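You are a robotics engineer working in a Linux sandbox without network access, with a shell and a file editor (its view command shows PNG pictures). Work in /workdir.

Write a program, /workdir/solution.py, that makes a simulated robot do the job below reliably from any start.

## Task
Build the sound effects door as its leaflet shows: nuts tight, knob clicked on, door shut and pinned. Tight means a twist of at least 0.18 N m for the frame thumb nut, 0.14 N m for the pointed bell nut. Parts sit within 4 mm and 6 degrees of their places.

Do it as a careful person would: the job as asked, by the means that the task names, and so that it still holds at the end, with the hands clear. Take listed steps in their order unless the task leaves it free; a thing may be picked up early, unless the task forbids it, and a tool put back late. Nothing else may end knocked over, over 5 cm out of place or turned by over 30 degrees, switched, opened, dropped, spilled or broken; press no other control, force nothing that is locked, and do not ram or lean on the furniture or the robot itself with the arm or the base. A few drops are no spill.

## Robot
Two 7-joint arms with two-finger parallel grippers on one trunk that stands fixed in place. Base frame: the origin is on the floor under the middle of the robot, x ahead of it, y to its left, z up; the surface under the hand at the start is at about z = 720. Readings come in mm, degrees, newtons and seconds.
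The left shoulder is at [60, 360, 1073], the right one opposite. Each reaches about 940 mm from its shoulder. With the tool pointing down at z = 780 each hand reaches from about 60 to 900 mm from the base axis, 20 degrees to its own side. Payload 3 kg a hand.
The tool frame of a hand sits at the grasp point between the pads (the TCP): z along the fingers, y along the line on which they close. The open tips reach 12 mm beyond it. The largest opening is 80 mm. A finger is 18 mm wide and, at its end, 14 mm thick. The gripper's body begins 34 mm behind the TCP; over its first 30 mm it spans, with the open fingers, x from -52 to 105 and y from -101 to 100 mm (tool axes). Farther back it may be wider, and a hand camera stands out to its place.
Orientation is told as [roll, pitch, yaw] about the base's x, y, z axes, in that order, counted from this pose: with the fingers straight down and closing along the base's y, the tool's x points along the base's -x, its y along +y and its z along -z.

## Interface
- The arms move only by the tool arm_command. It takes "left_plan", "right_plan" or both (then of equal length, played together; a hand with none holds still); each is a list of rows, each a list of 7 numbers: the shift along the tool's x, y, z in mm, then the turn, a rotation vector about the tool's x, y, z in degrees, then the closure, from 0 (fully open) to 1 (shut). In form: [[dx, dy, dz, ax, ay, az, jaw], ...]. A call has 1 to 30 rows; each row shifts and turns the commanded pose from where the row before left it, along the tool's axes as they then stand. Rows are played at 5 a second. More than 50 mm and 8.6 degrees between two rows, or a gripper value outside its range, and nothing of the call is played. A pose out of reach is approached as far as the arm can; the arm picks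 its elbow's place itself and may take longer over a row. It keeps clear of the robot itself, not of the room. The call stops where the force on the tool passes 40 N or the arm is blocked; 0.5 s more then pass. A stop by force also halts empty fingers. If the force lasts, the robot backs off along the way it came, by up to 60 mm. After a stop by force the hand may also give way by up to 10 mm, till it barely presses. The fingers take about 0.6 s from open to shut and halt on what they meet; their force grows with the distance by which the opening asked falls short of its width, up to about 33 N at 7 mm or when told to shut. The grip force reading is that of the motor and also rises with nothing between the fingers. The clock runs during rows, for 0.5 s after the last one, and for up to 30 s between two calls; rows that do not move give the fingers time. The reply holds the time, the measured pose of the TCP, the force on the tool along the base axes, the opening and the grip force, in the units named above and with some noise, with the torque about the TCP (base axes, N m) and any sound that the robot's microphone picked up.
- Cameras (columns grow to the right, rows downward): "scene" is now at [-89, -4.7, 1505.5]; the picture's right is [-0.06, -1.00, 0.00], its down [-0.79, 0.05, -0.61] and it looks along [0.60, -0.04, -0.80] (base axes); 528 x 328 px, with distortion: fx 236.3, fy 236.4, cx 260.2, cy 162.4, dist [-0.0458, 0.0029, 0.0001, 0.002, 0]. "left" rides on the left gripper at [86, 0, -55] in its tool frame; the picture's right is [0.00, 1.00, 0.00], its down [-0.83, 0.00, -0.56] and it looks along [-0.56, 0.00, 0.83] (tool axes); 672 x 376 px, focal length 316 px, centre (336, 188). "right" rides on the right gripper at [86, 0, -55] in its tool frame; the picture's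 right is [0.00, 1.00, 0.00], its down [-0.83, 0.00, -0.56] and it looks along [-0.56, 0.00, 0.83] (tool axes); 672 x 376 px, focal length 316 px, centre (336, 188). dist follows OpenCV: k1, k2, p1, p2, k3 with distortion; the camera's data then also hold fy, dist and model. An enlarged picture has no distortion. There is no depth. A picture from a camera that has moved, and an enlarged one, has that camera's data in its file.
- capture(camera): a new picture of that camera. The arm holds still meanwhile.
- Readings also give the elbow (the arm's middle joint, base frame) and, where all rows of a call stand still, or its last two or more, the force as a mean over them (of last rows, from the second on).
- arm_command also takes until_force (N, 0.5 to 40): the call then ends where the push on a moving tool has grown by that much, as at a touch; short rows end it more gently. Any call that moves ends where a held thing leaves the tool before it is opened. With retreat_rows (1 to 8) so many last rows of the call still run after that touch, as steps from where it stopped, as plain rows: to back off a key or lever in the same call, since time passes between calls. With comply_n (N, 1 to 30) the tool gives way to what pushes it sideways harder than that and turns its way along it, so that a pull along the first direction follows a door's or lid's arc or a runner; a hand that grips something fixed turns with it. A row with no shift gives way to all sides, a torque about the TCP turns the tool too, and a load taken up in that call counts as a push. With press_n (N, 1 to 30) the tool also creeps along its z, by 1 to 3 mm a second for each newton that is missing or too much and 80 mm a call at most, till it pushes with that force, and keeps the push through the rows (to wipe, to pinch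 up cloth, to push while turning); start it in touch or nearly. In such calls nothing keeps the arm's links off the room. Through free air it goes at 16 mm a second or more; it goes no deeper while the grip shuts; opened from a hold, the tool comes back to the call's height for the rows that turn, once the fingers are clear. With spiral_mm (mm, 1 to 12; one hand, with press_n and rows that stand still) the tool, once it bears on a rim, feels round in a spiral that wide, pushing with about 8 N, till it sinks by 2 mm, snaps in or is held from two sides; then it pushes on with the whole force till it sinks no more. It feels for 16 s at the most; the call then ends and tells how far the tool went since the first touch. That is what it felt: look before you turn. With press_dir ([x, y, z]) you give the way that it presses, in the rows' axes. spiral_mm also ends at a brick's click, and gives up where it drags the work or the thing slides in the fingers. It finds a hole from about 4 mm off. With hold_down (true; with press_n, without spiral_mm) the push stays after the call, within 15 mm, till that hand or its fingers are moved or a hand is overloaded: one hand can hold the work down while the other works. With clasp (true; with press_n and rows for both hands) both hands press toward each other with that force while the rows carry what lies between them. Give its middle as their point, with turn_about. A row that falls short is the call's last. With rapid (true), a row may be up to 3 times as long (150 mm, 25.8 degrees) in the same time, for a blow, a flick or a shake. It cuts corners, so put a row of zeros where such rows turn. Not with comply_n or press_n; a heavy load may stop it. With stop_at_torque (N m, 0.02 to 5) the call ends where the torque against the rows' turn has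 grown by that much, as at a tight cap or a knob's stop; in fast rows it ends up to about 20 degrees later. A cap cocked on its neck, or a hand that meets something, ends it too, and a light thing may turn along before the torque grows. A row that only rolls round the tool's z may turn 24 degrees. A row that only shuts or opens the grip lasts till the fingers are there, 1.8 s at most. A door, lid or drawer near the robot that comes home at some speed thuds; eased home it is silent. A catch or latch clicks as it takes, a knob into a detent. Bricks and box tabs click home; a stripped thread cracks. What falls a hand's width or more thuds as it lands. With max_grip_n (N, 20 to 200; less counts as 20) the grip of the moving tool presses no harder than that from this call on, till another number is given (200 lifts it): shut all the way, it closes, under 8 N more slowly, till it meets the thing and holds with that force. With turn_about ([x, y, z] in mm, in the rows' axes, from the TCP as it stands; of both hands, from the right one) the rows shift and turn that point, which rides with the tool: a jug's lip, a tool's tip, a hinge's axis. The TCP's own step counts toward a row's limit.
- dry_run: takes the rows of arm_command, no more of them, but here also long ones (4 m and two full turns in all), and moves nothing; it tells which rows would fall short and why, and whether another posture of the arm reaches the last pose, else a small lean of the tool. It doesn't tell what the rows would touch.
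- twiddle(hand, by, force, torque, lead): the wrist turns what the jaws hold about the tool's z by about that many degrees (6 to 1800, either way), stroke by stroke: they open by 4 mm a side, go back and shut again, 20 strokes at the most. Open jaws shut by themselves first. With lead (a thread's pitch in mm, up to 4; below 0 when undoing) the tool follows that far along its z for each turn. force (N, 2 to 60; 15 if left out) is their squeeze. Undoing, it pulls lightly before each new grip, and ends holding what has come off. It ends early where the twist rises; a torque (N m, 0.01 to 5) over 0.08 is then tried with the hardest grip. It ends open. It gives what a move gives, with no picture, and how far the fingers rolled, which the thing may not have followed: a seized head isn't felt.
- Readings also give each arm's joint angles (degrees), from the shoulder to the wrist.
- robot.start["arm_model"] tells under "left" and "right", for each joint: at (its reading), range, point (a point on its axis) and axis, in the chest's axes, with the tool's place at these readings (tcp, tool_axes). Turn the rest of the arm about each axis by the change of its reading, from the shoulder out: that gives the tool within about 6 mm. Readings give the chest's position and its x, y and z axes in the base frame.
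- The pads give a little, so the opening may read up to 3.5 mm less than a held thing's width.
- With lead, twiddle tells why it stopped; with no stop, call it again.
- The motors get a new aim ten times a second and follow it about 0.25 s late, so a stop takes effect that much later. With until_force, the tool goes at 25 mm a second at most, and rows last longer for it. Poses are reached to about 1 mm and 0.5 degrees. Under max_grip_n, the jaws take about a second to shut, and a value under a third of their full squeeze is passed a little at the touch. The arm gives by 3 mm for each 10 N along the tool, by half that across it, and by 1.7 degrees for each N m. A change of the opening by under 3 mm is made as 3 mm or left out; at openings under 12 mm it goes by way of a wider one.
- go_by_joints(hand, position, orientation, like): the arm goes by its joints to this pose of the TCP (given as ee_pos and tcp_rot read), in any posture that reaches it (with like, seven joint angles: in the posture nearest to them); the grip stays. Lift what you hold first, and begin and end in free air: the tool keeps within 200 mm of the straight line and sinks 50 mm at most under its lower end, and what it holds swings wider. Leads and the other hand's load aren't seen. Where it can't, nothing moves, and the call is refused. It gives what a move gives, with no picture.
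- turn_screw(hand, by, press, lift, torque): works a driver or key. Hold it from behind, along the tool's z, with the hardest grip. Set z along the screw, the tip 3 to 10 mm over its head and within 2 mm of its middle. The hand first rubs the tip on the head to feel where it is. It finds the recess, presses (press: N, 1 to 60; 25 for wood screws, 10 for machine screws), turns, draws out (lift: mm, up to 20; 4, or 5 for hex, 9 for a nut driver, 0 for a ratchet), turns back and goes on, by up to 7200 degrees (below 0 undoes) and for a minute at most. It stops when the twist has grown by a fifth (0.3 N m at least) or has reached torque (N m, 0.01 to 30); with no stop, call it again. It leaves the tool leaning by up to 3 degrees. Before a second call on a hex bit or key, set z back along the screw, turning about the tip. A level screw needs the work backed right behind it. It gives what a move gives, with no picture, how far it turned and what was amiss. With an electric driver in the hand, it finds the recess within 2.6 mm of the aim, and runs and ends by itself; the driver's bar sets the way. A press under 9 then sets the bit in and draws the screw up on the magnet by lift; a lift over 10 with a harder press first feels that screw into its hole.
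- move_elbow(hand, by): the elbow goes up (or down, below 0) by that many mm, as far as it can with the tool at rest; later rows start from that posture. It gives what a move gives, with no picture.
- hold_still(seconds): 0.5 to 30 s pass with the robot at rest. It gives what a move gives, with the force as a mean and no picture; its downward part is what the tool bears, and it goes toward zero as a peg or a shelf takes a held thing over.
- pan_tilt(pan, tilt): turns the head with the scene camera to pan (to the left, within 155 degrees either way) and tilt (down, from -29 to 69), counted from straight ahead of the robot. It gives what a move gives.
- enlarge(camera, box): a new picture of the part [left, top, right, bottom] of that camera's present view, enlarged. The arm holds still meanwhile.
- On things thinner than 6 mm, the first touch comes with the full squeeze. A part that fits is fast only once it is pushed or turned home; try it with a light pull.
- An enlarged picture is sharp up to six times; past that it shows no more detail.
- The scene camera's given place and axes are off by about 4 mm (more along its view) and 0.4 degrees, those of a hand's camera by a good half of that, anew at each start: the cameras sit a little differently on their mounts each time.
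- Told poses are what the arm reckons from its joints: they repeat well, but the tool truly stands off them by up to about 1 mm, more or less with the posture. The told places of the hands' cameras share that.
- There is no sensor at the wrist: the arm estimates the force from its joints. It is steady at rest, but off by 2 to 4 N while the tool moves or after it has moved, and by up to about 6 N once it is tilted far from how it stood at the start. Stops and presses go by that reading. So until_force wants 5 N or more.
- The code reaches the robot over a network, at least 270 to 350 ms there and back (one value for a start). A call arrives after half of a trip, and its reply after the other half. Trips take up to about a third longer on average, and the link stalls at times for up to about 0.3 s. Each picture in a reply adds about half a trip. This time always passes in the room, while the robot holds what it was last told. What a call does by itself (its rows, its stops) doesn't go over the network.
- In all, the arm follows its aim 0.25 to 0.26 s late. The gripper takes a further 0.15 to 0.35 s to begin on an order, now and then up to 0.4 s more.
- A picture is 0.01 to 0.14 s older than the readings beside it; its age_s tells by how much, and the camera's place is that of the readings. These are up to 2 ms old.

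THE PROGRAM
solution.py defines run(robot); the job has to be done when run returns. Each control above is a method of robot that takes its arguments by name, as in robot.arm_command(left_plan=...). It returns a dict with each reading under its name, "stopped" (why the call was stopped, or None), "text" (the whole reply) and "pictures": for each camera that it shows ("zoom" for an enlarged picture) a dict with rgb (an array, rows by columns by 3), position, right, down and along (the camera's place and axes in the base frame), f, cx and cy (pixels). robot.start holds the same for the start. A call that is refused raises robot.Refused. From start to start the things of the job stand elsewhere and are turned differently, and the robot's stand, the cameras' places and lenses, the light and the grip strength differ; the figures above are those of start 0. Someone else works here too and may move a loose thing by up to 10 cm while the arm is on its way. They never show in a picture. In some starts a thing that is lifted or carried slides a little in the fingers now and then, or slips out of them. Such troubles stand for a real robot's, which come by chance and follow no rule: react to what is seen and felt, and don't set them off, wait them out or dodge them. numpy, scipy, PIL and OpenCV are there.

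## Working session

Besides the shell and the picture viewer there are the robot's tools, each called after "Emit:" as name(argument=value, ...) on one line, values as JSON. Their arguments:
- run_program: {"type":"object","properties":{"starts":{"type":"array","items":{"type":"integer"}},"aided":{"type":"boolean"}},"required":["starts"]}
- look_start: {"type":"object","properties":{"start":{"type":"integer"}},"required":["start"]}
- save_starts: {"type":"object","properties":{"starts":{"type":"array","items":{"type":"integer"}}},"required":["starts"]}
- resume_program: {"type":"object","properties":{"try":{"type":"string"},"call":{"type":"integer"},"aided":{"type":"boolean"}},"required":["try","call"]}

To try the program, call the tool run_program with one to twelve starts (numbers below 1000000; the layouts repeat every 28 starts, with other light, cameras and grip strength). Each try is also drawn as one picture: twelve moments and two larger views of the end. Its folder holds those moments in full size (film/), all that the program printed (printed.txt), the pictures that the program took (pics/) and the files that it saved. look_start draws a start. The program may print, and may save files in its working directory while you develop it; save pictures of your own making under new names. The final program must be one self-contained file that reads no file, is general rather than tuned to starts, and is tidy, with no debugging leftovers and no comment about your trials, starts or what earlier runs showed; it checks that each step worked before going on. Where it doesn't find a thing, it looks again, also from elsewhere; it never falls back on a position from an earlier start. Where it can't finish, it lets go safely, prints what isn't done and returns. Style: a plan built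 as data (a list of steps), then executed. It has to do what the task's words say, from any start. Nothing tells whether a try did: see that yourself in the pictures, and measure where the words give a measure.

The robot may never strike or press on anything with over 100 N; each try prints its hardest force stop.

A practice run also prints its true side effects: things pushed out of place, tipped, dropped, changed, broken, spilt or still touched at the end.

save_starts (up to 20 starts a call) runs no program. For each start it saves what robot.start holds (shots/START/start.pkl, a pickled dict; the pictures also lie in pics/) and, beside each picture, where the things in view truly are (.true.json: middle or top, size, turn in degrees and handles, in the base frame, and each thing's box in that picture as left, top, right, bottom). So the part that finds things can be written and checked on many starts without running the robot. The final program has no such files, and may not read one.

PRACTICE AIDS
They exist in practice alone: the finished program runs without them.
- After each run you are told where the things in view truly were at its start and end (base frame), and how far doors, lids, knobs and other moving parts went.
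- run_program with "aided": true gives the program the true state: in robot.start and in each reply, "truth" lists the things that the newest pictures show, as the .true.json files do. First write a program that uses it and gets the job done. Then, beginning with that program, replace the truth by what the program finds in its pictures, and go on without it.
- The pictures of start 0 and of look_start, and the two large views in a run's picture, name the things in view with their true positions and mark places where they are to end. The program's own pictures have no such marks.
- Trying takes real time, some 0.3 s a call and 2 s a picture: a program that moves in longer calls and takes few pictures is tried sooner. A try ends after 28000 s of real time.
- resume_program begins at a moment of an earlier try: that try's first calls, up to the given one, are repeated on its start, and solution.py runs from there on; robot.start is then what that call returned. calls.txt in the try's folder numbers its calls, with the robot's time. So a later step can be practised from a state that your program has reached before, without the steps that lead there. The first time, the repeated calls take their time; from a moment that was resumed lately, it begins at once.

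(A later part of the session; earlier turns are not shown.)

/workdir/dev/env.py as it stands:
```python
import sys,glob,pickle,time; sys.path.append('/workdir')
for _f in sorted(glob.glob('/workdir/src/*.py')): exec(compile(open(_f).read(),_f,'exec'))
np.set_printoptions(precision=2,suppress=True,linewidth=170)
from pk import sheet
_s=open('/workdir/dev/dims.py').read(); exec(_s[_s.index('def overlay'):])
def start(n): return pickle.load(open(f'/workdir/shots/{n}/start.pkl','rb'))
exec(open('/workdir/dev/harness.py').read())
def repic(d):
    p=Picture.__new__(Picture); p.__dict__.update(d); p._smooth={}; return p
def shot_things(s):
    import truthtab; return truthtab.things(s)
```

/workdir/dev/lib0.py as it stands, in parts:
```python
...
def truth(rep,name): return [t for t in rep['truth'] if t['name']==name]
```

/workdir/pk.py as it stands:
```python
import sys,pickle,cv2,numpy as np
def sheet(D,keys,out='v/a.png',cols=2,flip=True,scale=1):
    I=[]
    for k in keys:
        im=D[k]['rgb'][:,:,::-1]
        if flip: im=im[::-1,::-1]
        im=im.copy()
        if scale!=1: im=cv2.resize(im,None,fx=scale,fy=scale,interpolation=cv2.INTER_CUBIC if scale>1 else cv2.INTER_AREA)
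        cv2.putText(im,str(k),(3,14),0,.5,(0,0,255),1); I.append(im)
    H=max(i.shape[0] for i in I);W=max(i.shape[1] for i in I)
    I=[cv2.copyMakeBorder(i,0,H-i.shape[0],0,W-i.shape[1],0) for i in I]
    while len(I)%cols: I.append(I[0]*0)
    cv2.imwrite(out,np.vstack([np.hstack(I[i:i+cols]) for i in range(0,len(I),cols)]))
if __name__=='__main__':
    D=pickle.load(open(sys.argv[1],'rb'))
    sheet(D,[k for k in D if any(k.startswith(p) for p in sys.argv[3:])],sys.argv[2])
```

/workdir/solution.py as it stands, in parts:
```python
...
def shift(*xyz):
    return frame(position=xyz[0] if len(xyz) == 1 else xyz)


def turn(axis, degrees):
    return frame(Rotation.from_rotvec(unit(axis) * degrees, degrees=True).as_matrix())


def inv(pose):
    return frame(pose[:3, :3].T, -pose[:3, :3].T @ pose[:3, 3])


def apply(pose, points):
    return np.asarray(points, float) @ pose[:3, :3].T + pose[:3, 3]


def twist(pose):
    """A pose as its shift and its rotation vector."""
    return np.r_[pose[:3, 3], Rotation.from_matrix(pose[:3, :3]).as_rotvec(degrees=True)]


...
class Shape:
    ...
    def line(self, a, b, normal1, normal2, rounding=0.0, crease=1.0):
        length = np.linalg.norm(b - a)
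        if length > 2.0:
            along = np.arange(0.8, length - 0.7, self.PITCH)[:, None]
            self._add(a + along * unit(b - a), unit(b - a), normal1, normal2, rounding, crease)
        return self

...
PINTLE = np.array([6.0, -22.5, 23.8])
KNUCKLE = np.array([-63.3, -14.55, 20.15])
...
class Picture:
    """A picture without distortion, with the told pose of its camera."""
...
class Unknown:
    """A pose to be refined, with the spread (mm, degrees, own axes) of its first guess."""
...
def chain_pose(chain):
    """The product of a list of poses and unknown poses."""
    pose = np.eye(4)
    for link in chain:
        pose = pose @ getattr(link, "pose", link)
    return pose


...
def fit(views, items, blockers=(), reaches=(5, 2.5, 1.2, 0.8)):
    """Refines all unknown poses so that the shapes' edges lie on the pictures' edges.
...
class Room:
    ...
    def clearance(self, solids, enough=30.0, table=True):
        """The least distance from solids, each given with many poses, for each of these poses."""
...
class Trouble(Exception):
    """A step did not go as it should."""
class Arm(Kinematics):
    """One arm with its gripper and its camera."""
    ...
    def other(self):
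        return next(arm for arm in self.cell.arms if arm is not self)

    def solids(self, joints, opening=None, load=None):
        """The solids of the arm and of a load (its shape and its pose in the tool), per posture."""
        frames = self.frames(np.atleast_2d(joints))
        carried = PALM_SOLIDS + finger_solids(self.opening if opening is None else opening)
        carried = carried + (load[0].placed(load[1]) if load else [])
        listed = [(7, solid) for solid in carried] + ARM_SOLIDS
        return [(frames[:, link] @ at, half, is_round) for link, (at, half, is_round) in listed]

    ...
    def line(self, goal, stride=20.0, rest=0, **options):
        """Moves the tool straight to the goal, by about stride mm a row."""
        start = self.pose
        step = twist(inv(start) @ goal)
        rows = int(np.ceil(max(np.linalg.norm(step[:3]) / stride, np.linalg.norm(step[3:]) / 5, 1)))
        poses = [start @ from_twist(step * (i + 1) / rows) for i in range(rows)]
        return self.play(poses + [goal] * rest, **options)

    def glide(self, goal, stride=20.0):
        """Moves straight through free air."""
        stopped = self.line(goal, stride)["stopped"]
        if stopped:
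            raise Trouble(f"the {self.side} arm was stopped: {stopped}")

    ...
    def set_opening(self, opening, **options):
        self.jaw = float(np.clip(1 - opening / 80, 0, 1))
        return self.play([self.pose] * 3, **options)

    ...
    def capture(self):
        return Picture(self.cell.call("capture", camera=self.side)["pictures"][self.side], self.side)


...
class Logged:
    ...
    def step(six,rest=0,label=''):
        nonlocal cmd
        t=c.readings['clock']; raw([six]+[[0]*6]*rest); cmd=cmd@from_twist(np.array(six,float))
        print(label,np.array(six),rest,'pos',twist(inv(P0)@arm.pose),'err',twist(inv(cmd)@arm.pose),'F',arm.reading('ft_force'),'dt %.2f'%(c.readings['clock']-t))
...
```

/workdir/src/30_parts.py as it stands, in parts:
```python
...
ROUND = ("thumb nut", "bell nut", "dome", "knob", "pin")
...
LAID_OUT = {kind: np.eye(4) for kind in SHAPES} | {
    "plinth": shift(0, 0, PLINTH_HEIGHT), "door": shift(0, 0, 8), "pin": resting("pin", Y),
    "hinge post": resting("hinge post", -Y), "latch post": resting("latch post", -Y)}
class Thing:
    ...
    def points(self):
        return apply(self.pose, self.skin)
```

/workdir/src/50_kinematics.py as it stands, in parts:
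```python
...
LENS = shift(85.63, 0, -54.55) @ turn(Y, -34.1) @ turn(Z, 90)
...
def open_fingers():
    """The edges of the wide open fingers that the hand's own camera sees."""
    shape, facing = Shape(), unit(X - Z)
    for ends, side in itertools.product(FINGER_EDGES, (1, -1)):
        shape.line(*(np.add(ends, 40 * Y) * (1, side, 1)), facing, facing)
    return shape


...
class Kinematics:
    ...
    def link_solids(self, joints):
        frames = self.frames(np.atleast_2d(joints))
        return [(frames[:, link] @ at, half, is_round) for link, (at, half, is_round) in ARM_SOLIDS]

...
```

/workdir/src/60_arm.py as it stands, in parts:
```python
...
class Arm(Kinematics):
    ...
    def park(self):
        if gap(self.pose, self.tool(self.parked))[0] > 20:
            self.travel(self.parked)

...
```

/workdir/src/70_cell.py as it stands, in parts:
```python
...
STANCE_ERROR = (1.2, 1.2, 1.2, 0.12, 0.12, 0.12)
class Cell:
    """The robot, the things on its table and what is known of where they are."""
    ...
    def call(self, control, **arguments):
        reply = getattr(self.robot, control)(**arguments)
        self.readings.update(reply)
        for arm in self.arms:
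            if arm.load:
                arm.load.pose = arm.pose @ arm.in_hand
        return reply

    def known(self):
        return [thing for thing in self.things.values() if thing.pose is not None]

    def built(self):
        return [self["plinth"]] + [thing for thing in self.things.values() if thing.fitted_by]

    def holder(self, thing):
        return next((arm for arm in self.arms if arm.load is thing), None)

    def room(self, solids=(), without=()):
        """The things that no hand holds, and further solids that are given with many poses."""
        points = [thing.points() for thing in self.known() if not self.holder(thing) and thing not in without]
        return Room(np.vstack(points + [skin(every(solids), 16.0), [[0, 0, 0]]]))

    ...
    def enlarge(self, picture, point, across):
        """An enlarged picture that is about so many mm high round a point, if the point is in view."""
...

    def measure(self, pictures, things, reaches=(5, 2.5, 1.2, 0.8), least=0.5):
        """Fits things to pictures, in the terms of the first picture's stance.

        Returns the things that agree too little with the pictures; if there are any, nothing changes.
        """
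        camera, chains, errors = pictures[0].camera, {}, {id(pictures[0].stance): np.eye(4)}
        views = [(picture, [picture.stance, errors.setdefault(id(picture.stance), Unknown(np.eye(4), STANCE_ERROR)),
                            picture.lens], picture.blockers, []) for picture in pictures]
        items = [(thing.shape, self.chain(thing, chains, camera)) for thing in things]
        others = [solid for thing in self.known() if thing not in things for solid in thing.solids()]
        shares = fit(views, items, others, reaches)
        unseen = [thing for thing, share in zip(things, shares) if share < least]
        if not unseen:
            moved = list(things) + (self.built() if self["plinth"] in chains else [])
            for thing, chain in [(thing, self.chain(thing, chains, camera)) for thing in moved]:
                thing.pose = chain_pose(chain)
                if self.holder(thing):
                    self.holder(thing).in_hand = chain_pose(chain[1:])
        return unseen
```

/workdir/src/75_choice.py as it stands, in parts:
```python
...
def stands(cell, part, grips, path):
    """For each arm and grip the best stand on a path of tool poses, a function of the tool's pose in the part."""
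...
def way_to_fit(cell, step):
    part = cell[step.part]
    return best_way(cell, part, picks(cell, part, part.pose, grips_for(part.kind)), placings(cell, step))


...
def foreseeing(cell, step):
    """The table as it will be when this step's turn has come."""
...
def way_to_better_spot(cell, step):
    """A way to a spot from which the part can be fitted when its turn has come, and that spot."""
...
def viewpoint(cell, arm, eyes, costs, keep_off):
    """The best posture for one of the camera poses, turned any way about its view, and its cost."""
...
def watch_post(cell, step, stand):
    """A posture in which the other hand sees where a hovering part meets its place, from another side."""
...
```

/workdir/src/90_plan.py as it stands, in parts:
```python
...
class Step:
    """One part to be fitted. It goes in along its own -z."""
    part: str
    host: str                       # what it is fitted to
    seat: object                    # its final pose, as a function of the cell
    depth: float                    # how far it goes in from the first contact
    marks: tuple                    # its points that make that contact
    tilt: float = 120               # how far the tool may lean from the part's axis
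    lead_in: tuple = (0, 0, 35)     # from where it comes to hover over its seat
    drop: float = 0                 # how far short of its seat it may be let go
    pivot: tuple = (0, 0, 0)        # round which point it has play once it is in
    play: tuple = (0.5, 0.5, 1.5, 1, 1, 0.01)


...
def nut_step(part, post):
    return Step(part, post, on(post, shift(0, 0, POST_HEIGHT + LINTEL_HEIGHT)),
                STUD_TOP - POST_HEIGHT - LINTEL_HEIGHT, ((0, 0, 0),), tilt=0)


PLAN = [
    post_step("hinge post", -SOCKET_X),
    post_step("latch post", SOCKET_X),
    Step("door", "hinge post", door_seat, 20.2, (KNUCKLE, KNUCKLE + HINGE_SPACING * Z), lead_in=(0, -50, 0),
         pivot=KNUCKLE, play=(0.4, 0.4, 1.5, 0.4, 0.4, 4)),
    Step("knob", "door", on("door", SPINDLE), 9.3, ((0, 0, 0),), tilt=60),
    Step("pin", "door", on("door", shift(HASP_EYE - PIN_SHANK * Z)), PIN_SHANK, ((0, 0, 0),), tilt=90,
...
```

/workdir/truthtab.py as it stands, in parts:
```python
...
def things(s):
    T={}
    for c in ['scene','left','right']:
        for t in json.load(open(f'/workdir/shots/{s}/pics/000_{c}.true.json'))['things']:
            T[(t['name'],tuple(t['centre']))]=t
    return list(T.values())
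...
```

```bash
cd /workdir && cat > src/80_skills.py <<'E'


# ---------------------------------------------------------------- handling parts


def look_at(cell, arm, part):
    """Measures a part with a hand's camera, and tells whether it is where it was thought to be."""
    picture = arm.capture()
    closer = cell.enlarge(picture, part.points().mean(axis=0), 80) if part.kind in ROUND else []
    return not cell.measure([picture] + closer, [part])


def close_on(arm, part, grip):
    tool = part.pose @ grip.tool
    arm.glide(tool @ shift(0, 0, -25))
    arm.glide(tool, 4, until_force=7)
    arm.set_opening(0)
    if not grip.width - 5 < arm.opening < grip.width + 2:
        raise Trouble(f"the {arm.side} hand has not got the {part.name}")
    arm.load, arm.in_hand = part, inv(grip.tool)


def let_go(arm, grip):
    arm.load = None
    arm.set_opening(grip.opening)
    arm.glide(arm.pose @ shift(0, 0, -STAND_OFF), 10)


def check_hold(cell, arm):
    if not look_at(cell, arm, arm.load):
        raise Trouble(f"the {arm.load.name} is not seen in the {arm.side} hand")


def pick_up(cell, part, stand):
    arm = stand.arm
    arm.other.park()
    arm.set_opening(stand.grip.opening)
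    arm.travel(stand.postures[0])
    part.spin(stand.symmetry)
    if not look_at(cell, arm, part):
        raise Trouble(f"the {part.name} is not where it was")
    close_on(arm, part, stand.grip)
    arm.glide(shift(0, 0, LIFT) @ arm.pose, 8)
    check_hold(cell, arm)


def hand_over(cell, part, giver, taker, postures):
    giving, taking, spin = postures
    taker.arm.park()
    giver.arm.travel(giving[1])
    check_hold(cell, giver.arm)
    taker.arm.set_opening(taker.grip.opening)
    taker.arm.travel(taking[0])
    giver.arm.in_hand = giver.arm.in_hand @ spin
    part.spin(spin)
    if not look_at(cell, taker.arm, part):
        raise Trouble(f"the {taker.arm.side} hand does not see the {part.name}")
    close_on(taker.arm, part, taker.grip)
    let_go(giver.arm, giver.grip)
    giver.arm.park()
    check_hold(cell, taker.arm)


def fetch(cell, part, way):
    """Brings a part into the last hand of a way, and returns that stand."""
    pick_up(cell, part, way.stands[0])
    for giver, taker, postures in zip(way.stands, way.stands[1:], way.meetings):
        hand_over(cell, part, giver, taker, postures)
    return way.stands[-1]


def move_to_better_spot(cell, step):
    part = cell[step.part]
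    way, pose = way_to_better_spot(cell, step)
    if not way:
        raise Trouble(f"no way is found to bring the {part.name} within reach")
    spot = pose @ inv(part.rest)
    stand = fetch(cell, part, way)
    arm = stand.arm
    arm.travel(stand.postures[2])
    check_hold(cell, arm)
    tool = pose @ stand.symmetry @ inv(arm.in_hand)
    arm.glide(shift(0, 0, 8) @ tool)
    arm.line(shift(0, 0, -2) @ tool, 1.5, until_force=5)
    let_go(arm, stand.grip)
    part.pose, part.rest = pose @ stand.symmetry, inv(spot) @ pose @ stand.symmetry
    if not look_at(cell, arm, part):
        raise Trouble(f"the {part.name} has not stayed where it was put")


# ---------------------------------------------------------------- fitting parts


class Fitting:
    """The work on one step, from the moment when a hand holds its part."""

    def __init__(self, cell, step, stand):
        self.cell, self.step, self.stand = cell, step, stand
        self.arm, self.part = stand.arm, cell[step.part]

    def tool(self, height, aside=(0, 0, 0)):
        """The tool's pose with the part so high over its seat."""
        over = shift(np.add(aside, height * Z))
        return self.step.seat(self.cell) @ over @ self.stand.symmetry @ inv(self.arm.in_hand)

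    def height(self):
        return apply(inv(self.step.seat(self.cell)), self.part.pose[:3, 3])[2]

    def look(self, closely):
        """Measures the part and the frame with both hands' cameras."""
        pictures = []
        for arm in (self.arm, self.arm.other):
            picture = arm.capture()
            pictures.append(picture)
            for mark in apply(self.part.pose, self.step.marks) if closely else ():
                pictures += self.cell.enlarge(picture, mark, 75)
        return self.cell.measure(pictures, [self.part] + self.cell.built(), needed=[self.part, self.cell[self.step.host]])

    def hover(self):
        """Brings the part to just over its place and measures it there."""
        watching = watch_post(self.cell, self.step, self.stand)
        if watching is None:
            raise Trouble(f"the place of the {self.part.name} cannot be seen")
        self.arm.travel(self.stand.postures[0])
        self.arm.other.travel(watching)
        for closely in (False, True):
            unseen = self.look(closely)
            if unseen:
                raise Trouble(f"the {unseen[0].name} is not where it should be")
            if not closely:
                self.arm.glide(self.tool(self.step.depth + HOVER, self.step.lead_in))
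                self.arm.glide(self.tool(self.step.depth + HOVER), 8)

    def enter(self, down_to, force):
        self.arm.glide(self.tool(self.step.depth + 3), 3)
        return self.arm.line(self.tool(down_to), 2, until_force=force)

    def release(self):
        self.part.fitted_by = self.step
        let_go(self.arm, self.stand.grip)

    def lower(self):
        self.enter(self.step.drop or -2.5, 12)
        if self.height() > self.step.drop + 2.5:
            raise Trouble(f"the {self.part.name} does not go in")
        self.release()
        self.part.pose = self.step.seat(self.cell) @ self.stand.symmetry

    def hang(self):
        self.enter(-2, 12)
        if self.height() > 2.5:
            raise Trouble("the door does not go onto its pintles")
        self.arm.line(self.cell["hinge post"].pose @ shift(PINTLE) @ shift(-KNUCKLE) @ inv(self.arm.in_hand), 2)
        self.release()

    def click(self):
        self.enter(-2, 20)
        self.release()

    def screw(self):
        self.enter(self.step.depth - 4, 6)
        self.part.fitted_by, self.arm.load = self.step, None
        for _ in range(4):
            reply = self.cell.call("twiddle", hand=self.arm.side, by=1800, torque=0.3, lead=1.0)
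        self.release()


def fit_part(cell, step):
    way = way_to_fit(cell, step)
    if not way.stands:
        move_to_better_spot(cell, step)
        way = way_to_fit(cell, step)
    fitting = Fitting(cell, step, fetch(cell, cell[step.part], way))
    fitting.hover()
    step.drive(fitting)
    if fitting.look(True):
        raise Trouble(f"the {step.part} is not seen in its place")
    fitting.arm.other.park()


def calibrate(cell, arm):
    """Finds how a hand's camera sits on its mount, from the hand's fingers and two views of the plinth."""
    plinth, mount = cell["plinth"], Unknown(np.eye(4), (3, 3, 3, 0.3, 0.3, 0.3))
    chain, views, earlier = cell.chain(plinth, {}, arm.side), [], []
    arm.other.park()
    arm.set_opening(80)
    for _ in range(2):
        eyes = [aim(plinth.pose[:3, 3], side, 60, 260) for side in range(0, 360, 30)]
        costs = [sum(2 * max(eye[:2, 2] @ other[:2, 2], 0) / 0.25 for other in earlier) for eye in eyes]
        posture = viewpoint(cell, arm, eyes, costs, arm.other.solids(arm.other.joints))[0]
        arm.travel(posture)
        picture = arm.capture()
        earlier.append(picture.eye)
        error = Unknown(np.eye(4), np.divide(STANCE_ERROR, 2))
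        views.append((picture, [picture.stance, error, LENS, mount], picture.blockers, [(plinth.shape, chain)]))
    for side in (46, -46):
        for finger in cell.enlarge(picture, apply(picture.stance, (0, side, 3)), 30):
            views.append((finger, [LENS, mount], [], [(open_fingers(), [np.eye(4)])]))
    fit(views[2:], [], reaches=(5, 3, 1.5, 0.7))
    fit(views, [], reaches=(5, 2.5, 1.2, 0.7))
    arm.lens, plinth.pose = LENS @ mount.pose, chain_pose(chain)
E
python3 - <<'E'
s=open('/workdir/src/70_cell.py').read()
s=s.replace("def measure(self, pictures, things, reaches=(5, 2.5, 1.2, 0.8), least=0.5):","def measure(self, pictures, things, reaches=(5, 2.5, 1.2, 0.8), needed=None):")
s=s.replace("zip(things, shares) if share < least]","zip(things, shares) if share < 0.5 and thing in (needed or things)]")
open('/workdir/src/70_cell.py','w').write(s)
s=open('/workdir/src/90_plan.py').read()
s=s.replace("    tilt: float","    drive: object = Fitting.lower   # how it is taken home\n    tilt: float")
s=s.replace("((0, 0, 0),), tilt=0)","((0, 0, 0),), Fitting.screw, tilt=0)").replace("HINGE_SPACING * Z), lead_in","HINGE_SPACING * Z), Fitting.hang, lead_in").replace("9.3, ((0, 0, 0),), tilt=60","9.3, ((0, 0, 0),), Fitting.click, tilt=60")
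open('/workdir/src/90_plan.py','w').write(s)
E
cat > dev/harness.py <<'E'


# ======== development harness
import pickle, time, zlib, base64, os, traceback
np.set_printoptions(precision=2,suppress=True,linewidth=170)
RESUME=None
class Logged:
    def __init__(s,robot,n=0):
        s._r=robot; s.start=robot.start; s.Refused=robot.Refused; s.log=[]; s.n=n; s.truth={}; s.clock=0; s.note(robot.start)
    def note(s,r):
        s.clock=r.get('clock',s.clock)
        for t in r.get('truth') or []:
            k=t['name']
            if k=='frame thumb nut':
                s.nuts=[q for q in getattr(s,'nuts',[]) if np.linalg.norm(np.subtract(q['centre'],t['centre']))>20]+[t]
            s.truth[k]=t
    def __getattr__(s,n):
        if n=='nuts': raise AttributeError(n)
        def f(**kw):
            s.n+=1
            try: r=getattr(s._r,n)(**kw)
            except s._r.Refused as e:
                print(f'  [{s.n}] REFUSED {n}: {e}'); raise
            s.log.append((s.n,n,kw,{k:v for k,v in r.items() if k not in('pictures','truth')})); s.note(r)
            extra=[l for l in r.get('text','').split('\n') if not l.startswith(('left_','right_','clock','chest','head pan'))]
            if n not in('capture','enlarge') and (extra or r.get('stopped') or 'until_force' in kw):
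                h='left' if 'left_plan' in kw or kw.get('hand')=='left' else 'right'
                if extra or r.get('stopped') or np.linalg.norm(r[h+'_ft_force'])>5: print(f'  [{s.n}] {n} {h} F={r[h+"_ft_force"]} z={r[h+"_ee_pos"][2]} stopped={r.get("stopped")}',*[e for e in extra if str(r.get('stopped')) not in e])
            return r
        return f
TRUE={'door plinth':'plinth','hinge post':'hinge post','latch post':'latch post','small door':'door','lintel':'lintel','bell dome':'dome','locking pin':'pin','china door knob':'knob','frame thumb nut':'nut','pointed bell nut':'bell nut','slotted door rest':'door rest','door leaflet':'leaflet','pin block':'pin block'}
def true_poses(things):
    out={}
    for t in things:
        n=TRUE.get(t['name'])
        if n is None: continue
        x,y,z=t['centre']; T=shift(x,y,720)@turn(Z,t['yaw'])
        if n=='nut': n='second nut' if 'first nut' in out else 'first nut'
        if n=='door': T=T@shift(-2.2,11,0)
        if n=='pin': T=T@turn(Z,180)
        out[n]=T@LAID_OUT['thumb nut' if n.endswith('t nut') or n.endswith('d nut') else n]
    return out
def hull_bare(cell):
    from scipy.spatial import Delaunay
    D=Delaunay(np.vstack([t.points()[::10,:2] for t in cell.known()]))
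    cell.bare=lambda p:D.find_simplex(p[...,:2])>=0
def wtxt(w): return '>'.join(f'{s.arm.side[0]}{s.grip.tilt:.0f}'+(f'@{s.grip.tool[2,3]:.0f}' if s.grip.tool[2,3]>40 or s.grip.tool[2,3]<0 else '') for s in (w.stands if w.meetings else w.stands[:1]))+f' {w.cost:.1f}'
def get_state(c):
    return dict(things={n:(t.pose,t.rest,t.fitted_by and PLAN.index(t.fitted_by)) for n,t in c.things.items()},
                arms=[(a.jaw,a.lens,a.load and a.load.name,a.in_hand) for a in c.arms],
                readings={k:v for k,v in c.readings.items() if k not in('pictures','truth','text')},n=c.robot.n,
                extra={k:v for k,v in c.__dict__.items() if k not in('robot','readings','arms','things','bare')})
def set_state(c,S):
    for n,(p,r,k) in S['things'].items(): t=c[n]; t.pose,t.rest,t.fitted_by=p,r,None if k is None else PLAN[k]
    for a,(j,l,n,h) in zip(c.arms,S['arms']): a.jaw,a.lens,a.load,a.in_hand=j,l,n and c[n],h
    c.__dict__.update(S.get('extra',{}))
def pack(p):
    d={k:v for k,v in p.__dict__.items() if k not in('_smooth','rgb') and not k.startswith('_')}; d['jpg']=cv2.imencode('.jpg',p.rgb,[1,96])[1]; return d
def unpack(d):
    p=Picture.__new__(Picture); p.__dict__.update(d); p.rgb=cv2.imdecode(d['jpg'],1); p._smooth={}; return p
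MEAS=[]; STATES={}
def instrument():
    g=globals(); old_fit=fit; last={}
    def fit2(*a,**k): last['s']=r=old_fit(*a,**k); return r
    g['fit']=fit2; old=Cell.measure
    def measure(c,pictures,things,*a,**k):
        S=get_state(c); before=[t.pose for t in things]; hb=[c.holder(t) and c.holder(t).in_hand for t in things]; t0=time.process_time()
        r=old(c,pictures,things,*a,**k)
        MEAS.append(dict(state=S,after=get_state(c),pictures=[pack(p) for p in pictures],things=[t.name for t in things],shares=last['s']))
        msg=[]
        for t,b,h,s in zip(things,before,hb,last['s']):
            d=twist(c.holder(t).in_hand@inv(h)) if h is not None else twist(inv(b)@t.pose)
            msg.append(f'{t.name}{"*" if h is not None else ""} {s:.2f}'+(' '+str(d.round(1)).replace(' ',',').replace(',,',',').replace(',,',',') if np.abs(d).max()>.45 and (t is things[0] or t.name=='plinth') else ''))
        print(f'  [{c.robot.n}] m{len(MEAS)-1} {pictures[0].camera[0]}{len(pictures)}',' | '.join(msg),'UNSEEN' if r else '')
        return r
    Cell.measure=measure; old_fetch=fetch
    def fetch2(c,part,way): print(f'  fetch {part.name} {wtxt(way)}'); return old_fetch(c,part,way)
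    g['fetch']=fetch2; old_travel=Arm.travel
    def travel(a,goal,*x,**k):
        old_travel(a,goal,*x,**k)
        cl=a.cell.room().clearance(a.link_solids(a.joints),60)[0]
        if cl<35: print('  links clear',cl.round(),'dev',(a.joints-goal).round())
    Arm.travel=travel
def open_cell(robot):
    instrument()
    if RESUME:
        S=pickle.loads(zlib.decompress(base64.b64decode(RESUME))); r=Logged(robot,S['n']); r.start={**S['readings'],**robot.start,'arm_model':S['readings']['arm_model']}
        c=Cell(r); set_state(c,S); return c
    return Cell(Logged(robot))
def mark(c,label):
    STATES[label]=get_state(c); print(f'== {label} call {c.robot.n} t={c.robot.clock:.0f} cpu={time.process_time():.0f}')
def dump(c):
    pickle.dump(dict(meas=MEAS,states=STATES,log=c.robot.log),open('dev.pkl','wb'))
def report(c,st):
    p=c[st.part]; d=twist(inv(st.seat(c))@p.pose); t=c.robot.truth.get({v:k for k,v in TRUE.items()}.get(p.name,'frame thumb nut'))
    print('  seat error',d.round(1),'truth',t and (t['centre'],t['yaw'],t['tilt'],t['foot_top_z']))
E
cat > dev/resume.py <<'E'
import sys,pickle,zlib,base64,glob
d=glob.glob(f'/workdir/runs/{sys.argv[1]}*')[0]; S=pickle.load(open(d+'/dev.pkl','rb'))['states'][sys.argv[2]]
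open('/workdir/solution.py','a').write(f'\nRESUME={base64.b64encode(zlib.compress(pickle.dumps(S)))!r}\n'); print(d.split('/')[-1],'call',S['n'])
E
cat > dev/a1.py <<'E'
LAST=3
def run(robot):
    c=open_cell(robot)
    try:
        if not RESUME:
            for n,T in true_poses(robot.start['truth']).items(): c[n].pose=T
            hull_bare(c)
            for arm in c.arms[::-1]: calibrate(c,arm); print(arm.side,twist(inv(LENS)@arm.lens))
            for st in PLAN:
                with foreseeing(c,st): w=way_to_fit(c,st)
                if w.cost>GOOD_ENOUGH: mark(c,'move '+st.part); move_to_better_spot(c,st)
        else: hull_bare(c)
        for st in PLAN[:LAST]:
            if c[st.part].fitted_by: continue
            mark(c,st.part); fit_part(c,st); report(c,st)
        mark(c,'end')
    except Exception: traceback.print_exc(file=__import__('sys').stdout)
    finally: dump(c)
E
cat > /tmp/t.py <<'E'
exec(open('/workdir/dev/env.py').read())
T=true_poses(shot_things(0))
for n in ('pin','hinge post','latch post'): print(T[n])
print(shift(634,-214,720)@turn(Z,-21)@shift(0,0,7)@turn(X,90)@shift(0,0,-21)); print(shift(361,-147,720)@turn(Z,-125)@shift(4.5,0,14)@turn(X,-90)@shift(0,0,-81.5))
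E
python3 /tmp/t.py
```

```text
[[  -0.93   -0.      0.36  626.47]
 [   0.36   -0.      0.93 -233.61]
 [   0.      1.      0.    726.63]
 [   0.      0.      0.      1.  ]]
[[ -0.66   0.     0.75 640.42]
 [ -0.75  -0.    -0.66 177.53]
 [  0.    -1.     0.   734.  ]
 [  0.     0.     0.     1.  ]]
[[  -0.57    0.      0.82  291.55]
 [  -0.82   -0.     -0.57 -103.92]
 [   0.     -1.      0.    734.  ]
 [   0.      0.      0.      1.  ]]
[[   0.93    0.     -0.36  641.53]
 [  -0.36    0.     -0.93 -194.39]
 [   0.      1.      0.    727.  ]
 [   0.      0.      0.      1.  ]]
[[  -0.57    0.      0.82  291.66]
 [  -0.82   -0.     -0.57 -103.94]
 [   0.     -1.      0.    734.  ]
 [   0.      0.      0.      1.  ]]
```

```bash
cd /workdir && ls -la . src dev && wc -l src/* dev/* && cat build.sh
```

```text
.:
total 96
drwxr-xr-x 10 agent agent  4096 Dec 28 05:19 .
drwxr-xr-x 22 root  root   4096 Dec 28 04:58 ..
drwxr-xr-x  2 agent agent  4096 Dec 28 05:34 __pycache__
-rwxr-xr-x  1 agent agent   150 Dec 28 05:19 build.sh
drwxr-xr-x  2 agent agent  4096 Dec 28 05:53 dev
-rw-r--r--  1 agent agent   996 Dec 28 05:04 mont.py
drwxr-xr-x  2 agent agent  4096 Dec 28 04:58 pics
-rw-r--r--  1 agent agent   815 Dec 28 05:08 pk.py
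drwxr-xr-x  8 agent agent  4096 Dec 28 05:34 runs
drwxr-xr-x 30 agent agent  4096 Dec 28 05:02 shots
-rw-r--r--  1 agent agent 40012 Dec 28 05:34 solution.py
drwxr-xr-x  2 agent agent  4096 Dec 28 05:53 src
drwxr-xr-x  3 agent agent  4096 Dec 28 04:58 start0
-rw-r--r--  1 agent agent  1178 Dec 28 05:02 truthtab.py
drwxr-xr-x  2 agent agent  4096 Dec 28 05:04 v

dev:
total 88
drwxr-xr-x  2 agent agent 4096 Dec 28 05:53 .
drwxr-xr-x 10 agent agent 4096 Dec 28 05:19 ..
-rw-r--r--  1 agent agent  731 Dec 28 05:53 a1.py
-rw-r--r--  1 agent agent 4373 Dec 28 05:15 dims.py
-rw-r--r--  1 agent agent 1014 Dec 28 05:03 e1.py
-rw-r--r--  1 agent agent  507 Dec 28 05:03 e2.py
-rw-r--r--  1 agent agent 2031 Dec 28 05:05 e3.py
-rw-r--r--  1 agent agent 1789 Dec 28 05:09 e4.py
-rw-r--r--  1 agent agent 3254 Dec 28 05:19 e5.py
-rw-r--r--  1 agent agent 1125 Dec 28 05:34 e6.py
-rw-r--r--  1 agent agent  585 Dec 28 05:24 env.py
-rw-r--r--  1 agent agent 6001 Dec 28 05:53 harness.py
-rw-r--r--  1 agent agent 2362 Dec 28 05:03 lib0.py
-rw-r--r--  1 agent agent 2472 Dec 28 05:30 m5.py
-rw-r--r--  1 agent agent 5722 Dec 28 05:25 model0.py
-rw-r--r--  1 agent agent  890 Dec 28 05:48 p1.py
-rw-r--r--  1 agent agent 1199 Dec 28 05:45 p2.py
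-rw-r--r--  1 agent agent 1112 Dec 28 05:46 p3.py
-rw-r--r--  1 agent agent  292 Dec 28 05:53 resume.py

src:
total 100
drwxr-xr-x  2 agent agent  4096 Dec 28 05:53 .
drwxr-xr-x 10 agent agent  4096 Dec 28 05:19 ..
-rw-r--r--  1 agent agent   424 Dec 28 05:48 00_head.py
-rw-r--r--  1 agent agent  1810 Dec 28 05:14 10_geometry.py
-rw-r--r--  1 agent agent  7563 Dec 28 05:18 20_shapes.py
-rw-r--r--  1 agent agent  5664 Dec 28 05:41 30_parts.py
-rw-r--r--  1 agent agent  2620 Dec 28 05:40 40_picture.py
-rw-r--r--  1 agent agent  6148 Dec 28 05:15 45_fit.py
-rw-r--r--  1 agent agent  8518 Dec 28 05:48 50_kinematics.py
-rw-r--r--  1 agent agent  3632 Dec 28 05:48 55_grips.py
-rw-r--r--  1 agent agent  8159 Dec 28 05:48 60_arm.py
-rw-r--r--  1 agent agent  4632 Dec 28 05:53 70_cell.py
-rw-r--r--  1 agent agent 10499 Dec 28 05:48 75_choice.py
-rw-r--r--  1 agent agent  7803 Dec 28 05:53 80_skills.py
-rw-r--r--  1 agent agent  2703 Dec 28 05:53 90_plan.py
    15 src/00_head.py
    73 src/10_geometry.py
   151 src/20_shapes.py
   134 src/30_parts.py
    57 src/40_picture.py
   116 src/45_fit.py
   182 src/50_kinematics.py
    85 src/55_grips.py
   169 src/60_arm.py
    90 src/70_cell.py
   213 src/75_choice.py
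   201 src/80_skills.py
    59 src/90_plan.py
    18 dev/a1.py
    76 dev/dims.py
    22 dev/e1.py
    14 dev/e2.py
    37 dev/e3.py
    30 dev/e4.py
    49 dev/e5.py
    23 dev/e6.py
    11 dev/env.py
    96 dev/harness.py
    48 dev/lib0.py
    28 dev/m5.py
    78 dev/model0.py
    21 dev/p1.py
    19 dev/p2.py
    18 dev/p3.py
     3 dev/resume.py
  2136 total
#!/bin/bash
cd /workdir; cat src/*.py > solution.py
if [ -n "$1" ]; then cat dev/harness.py "$@" >> solution.py; fi
python3 -m py_compile solution.py
```

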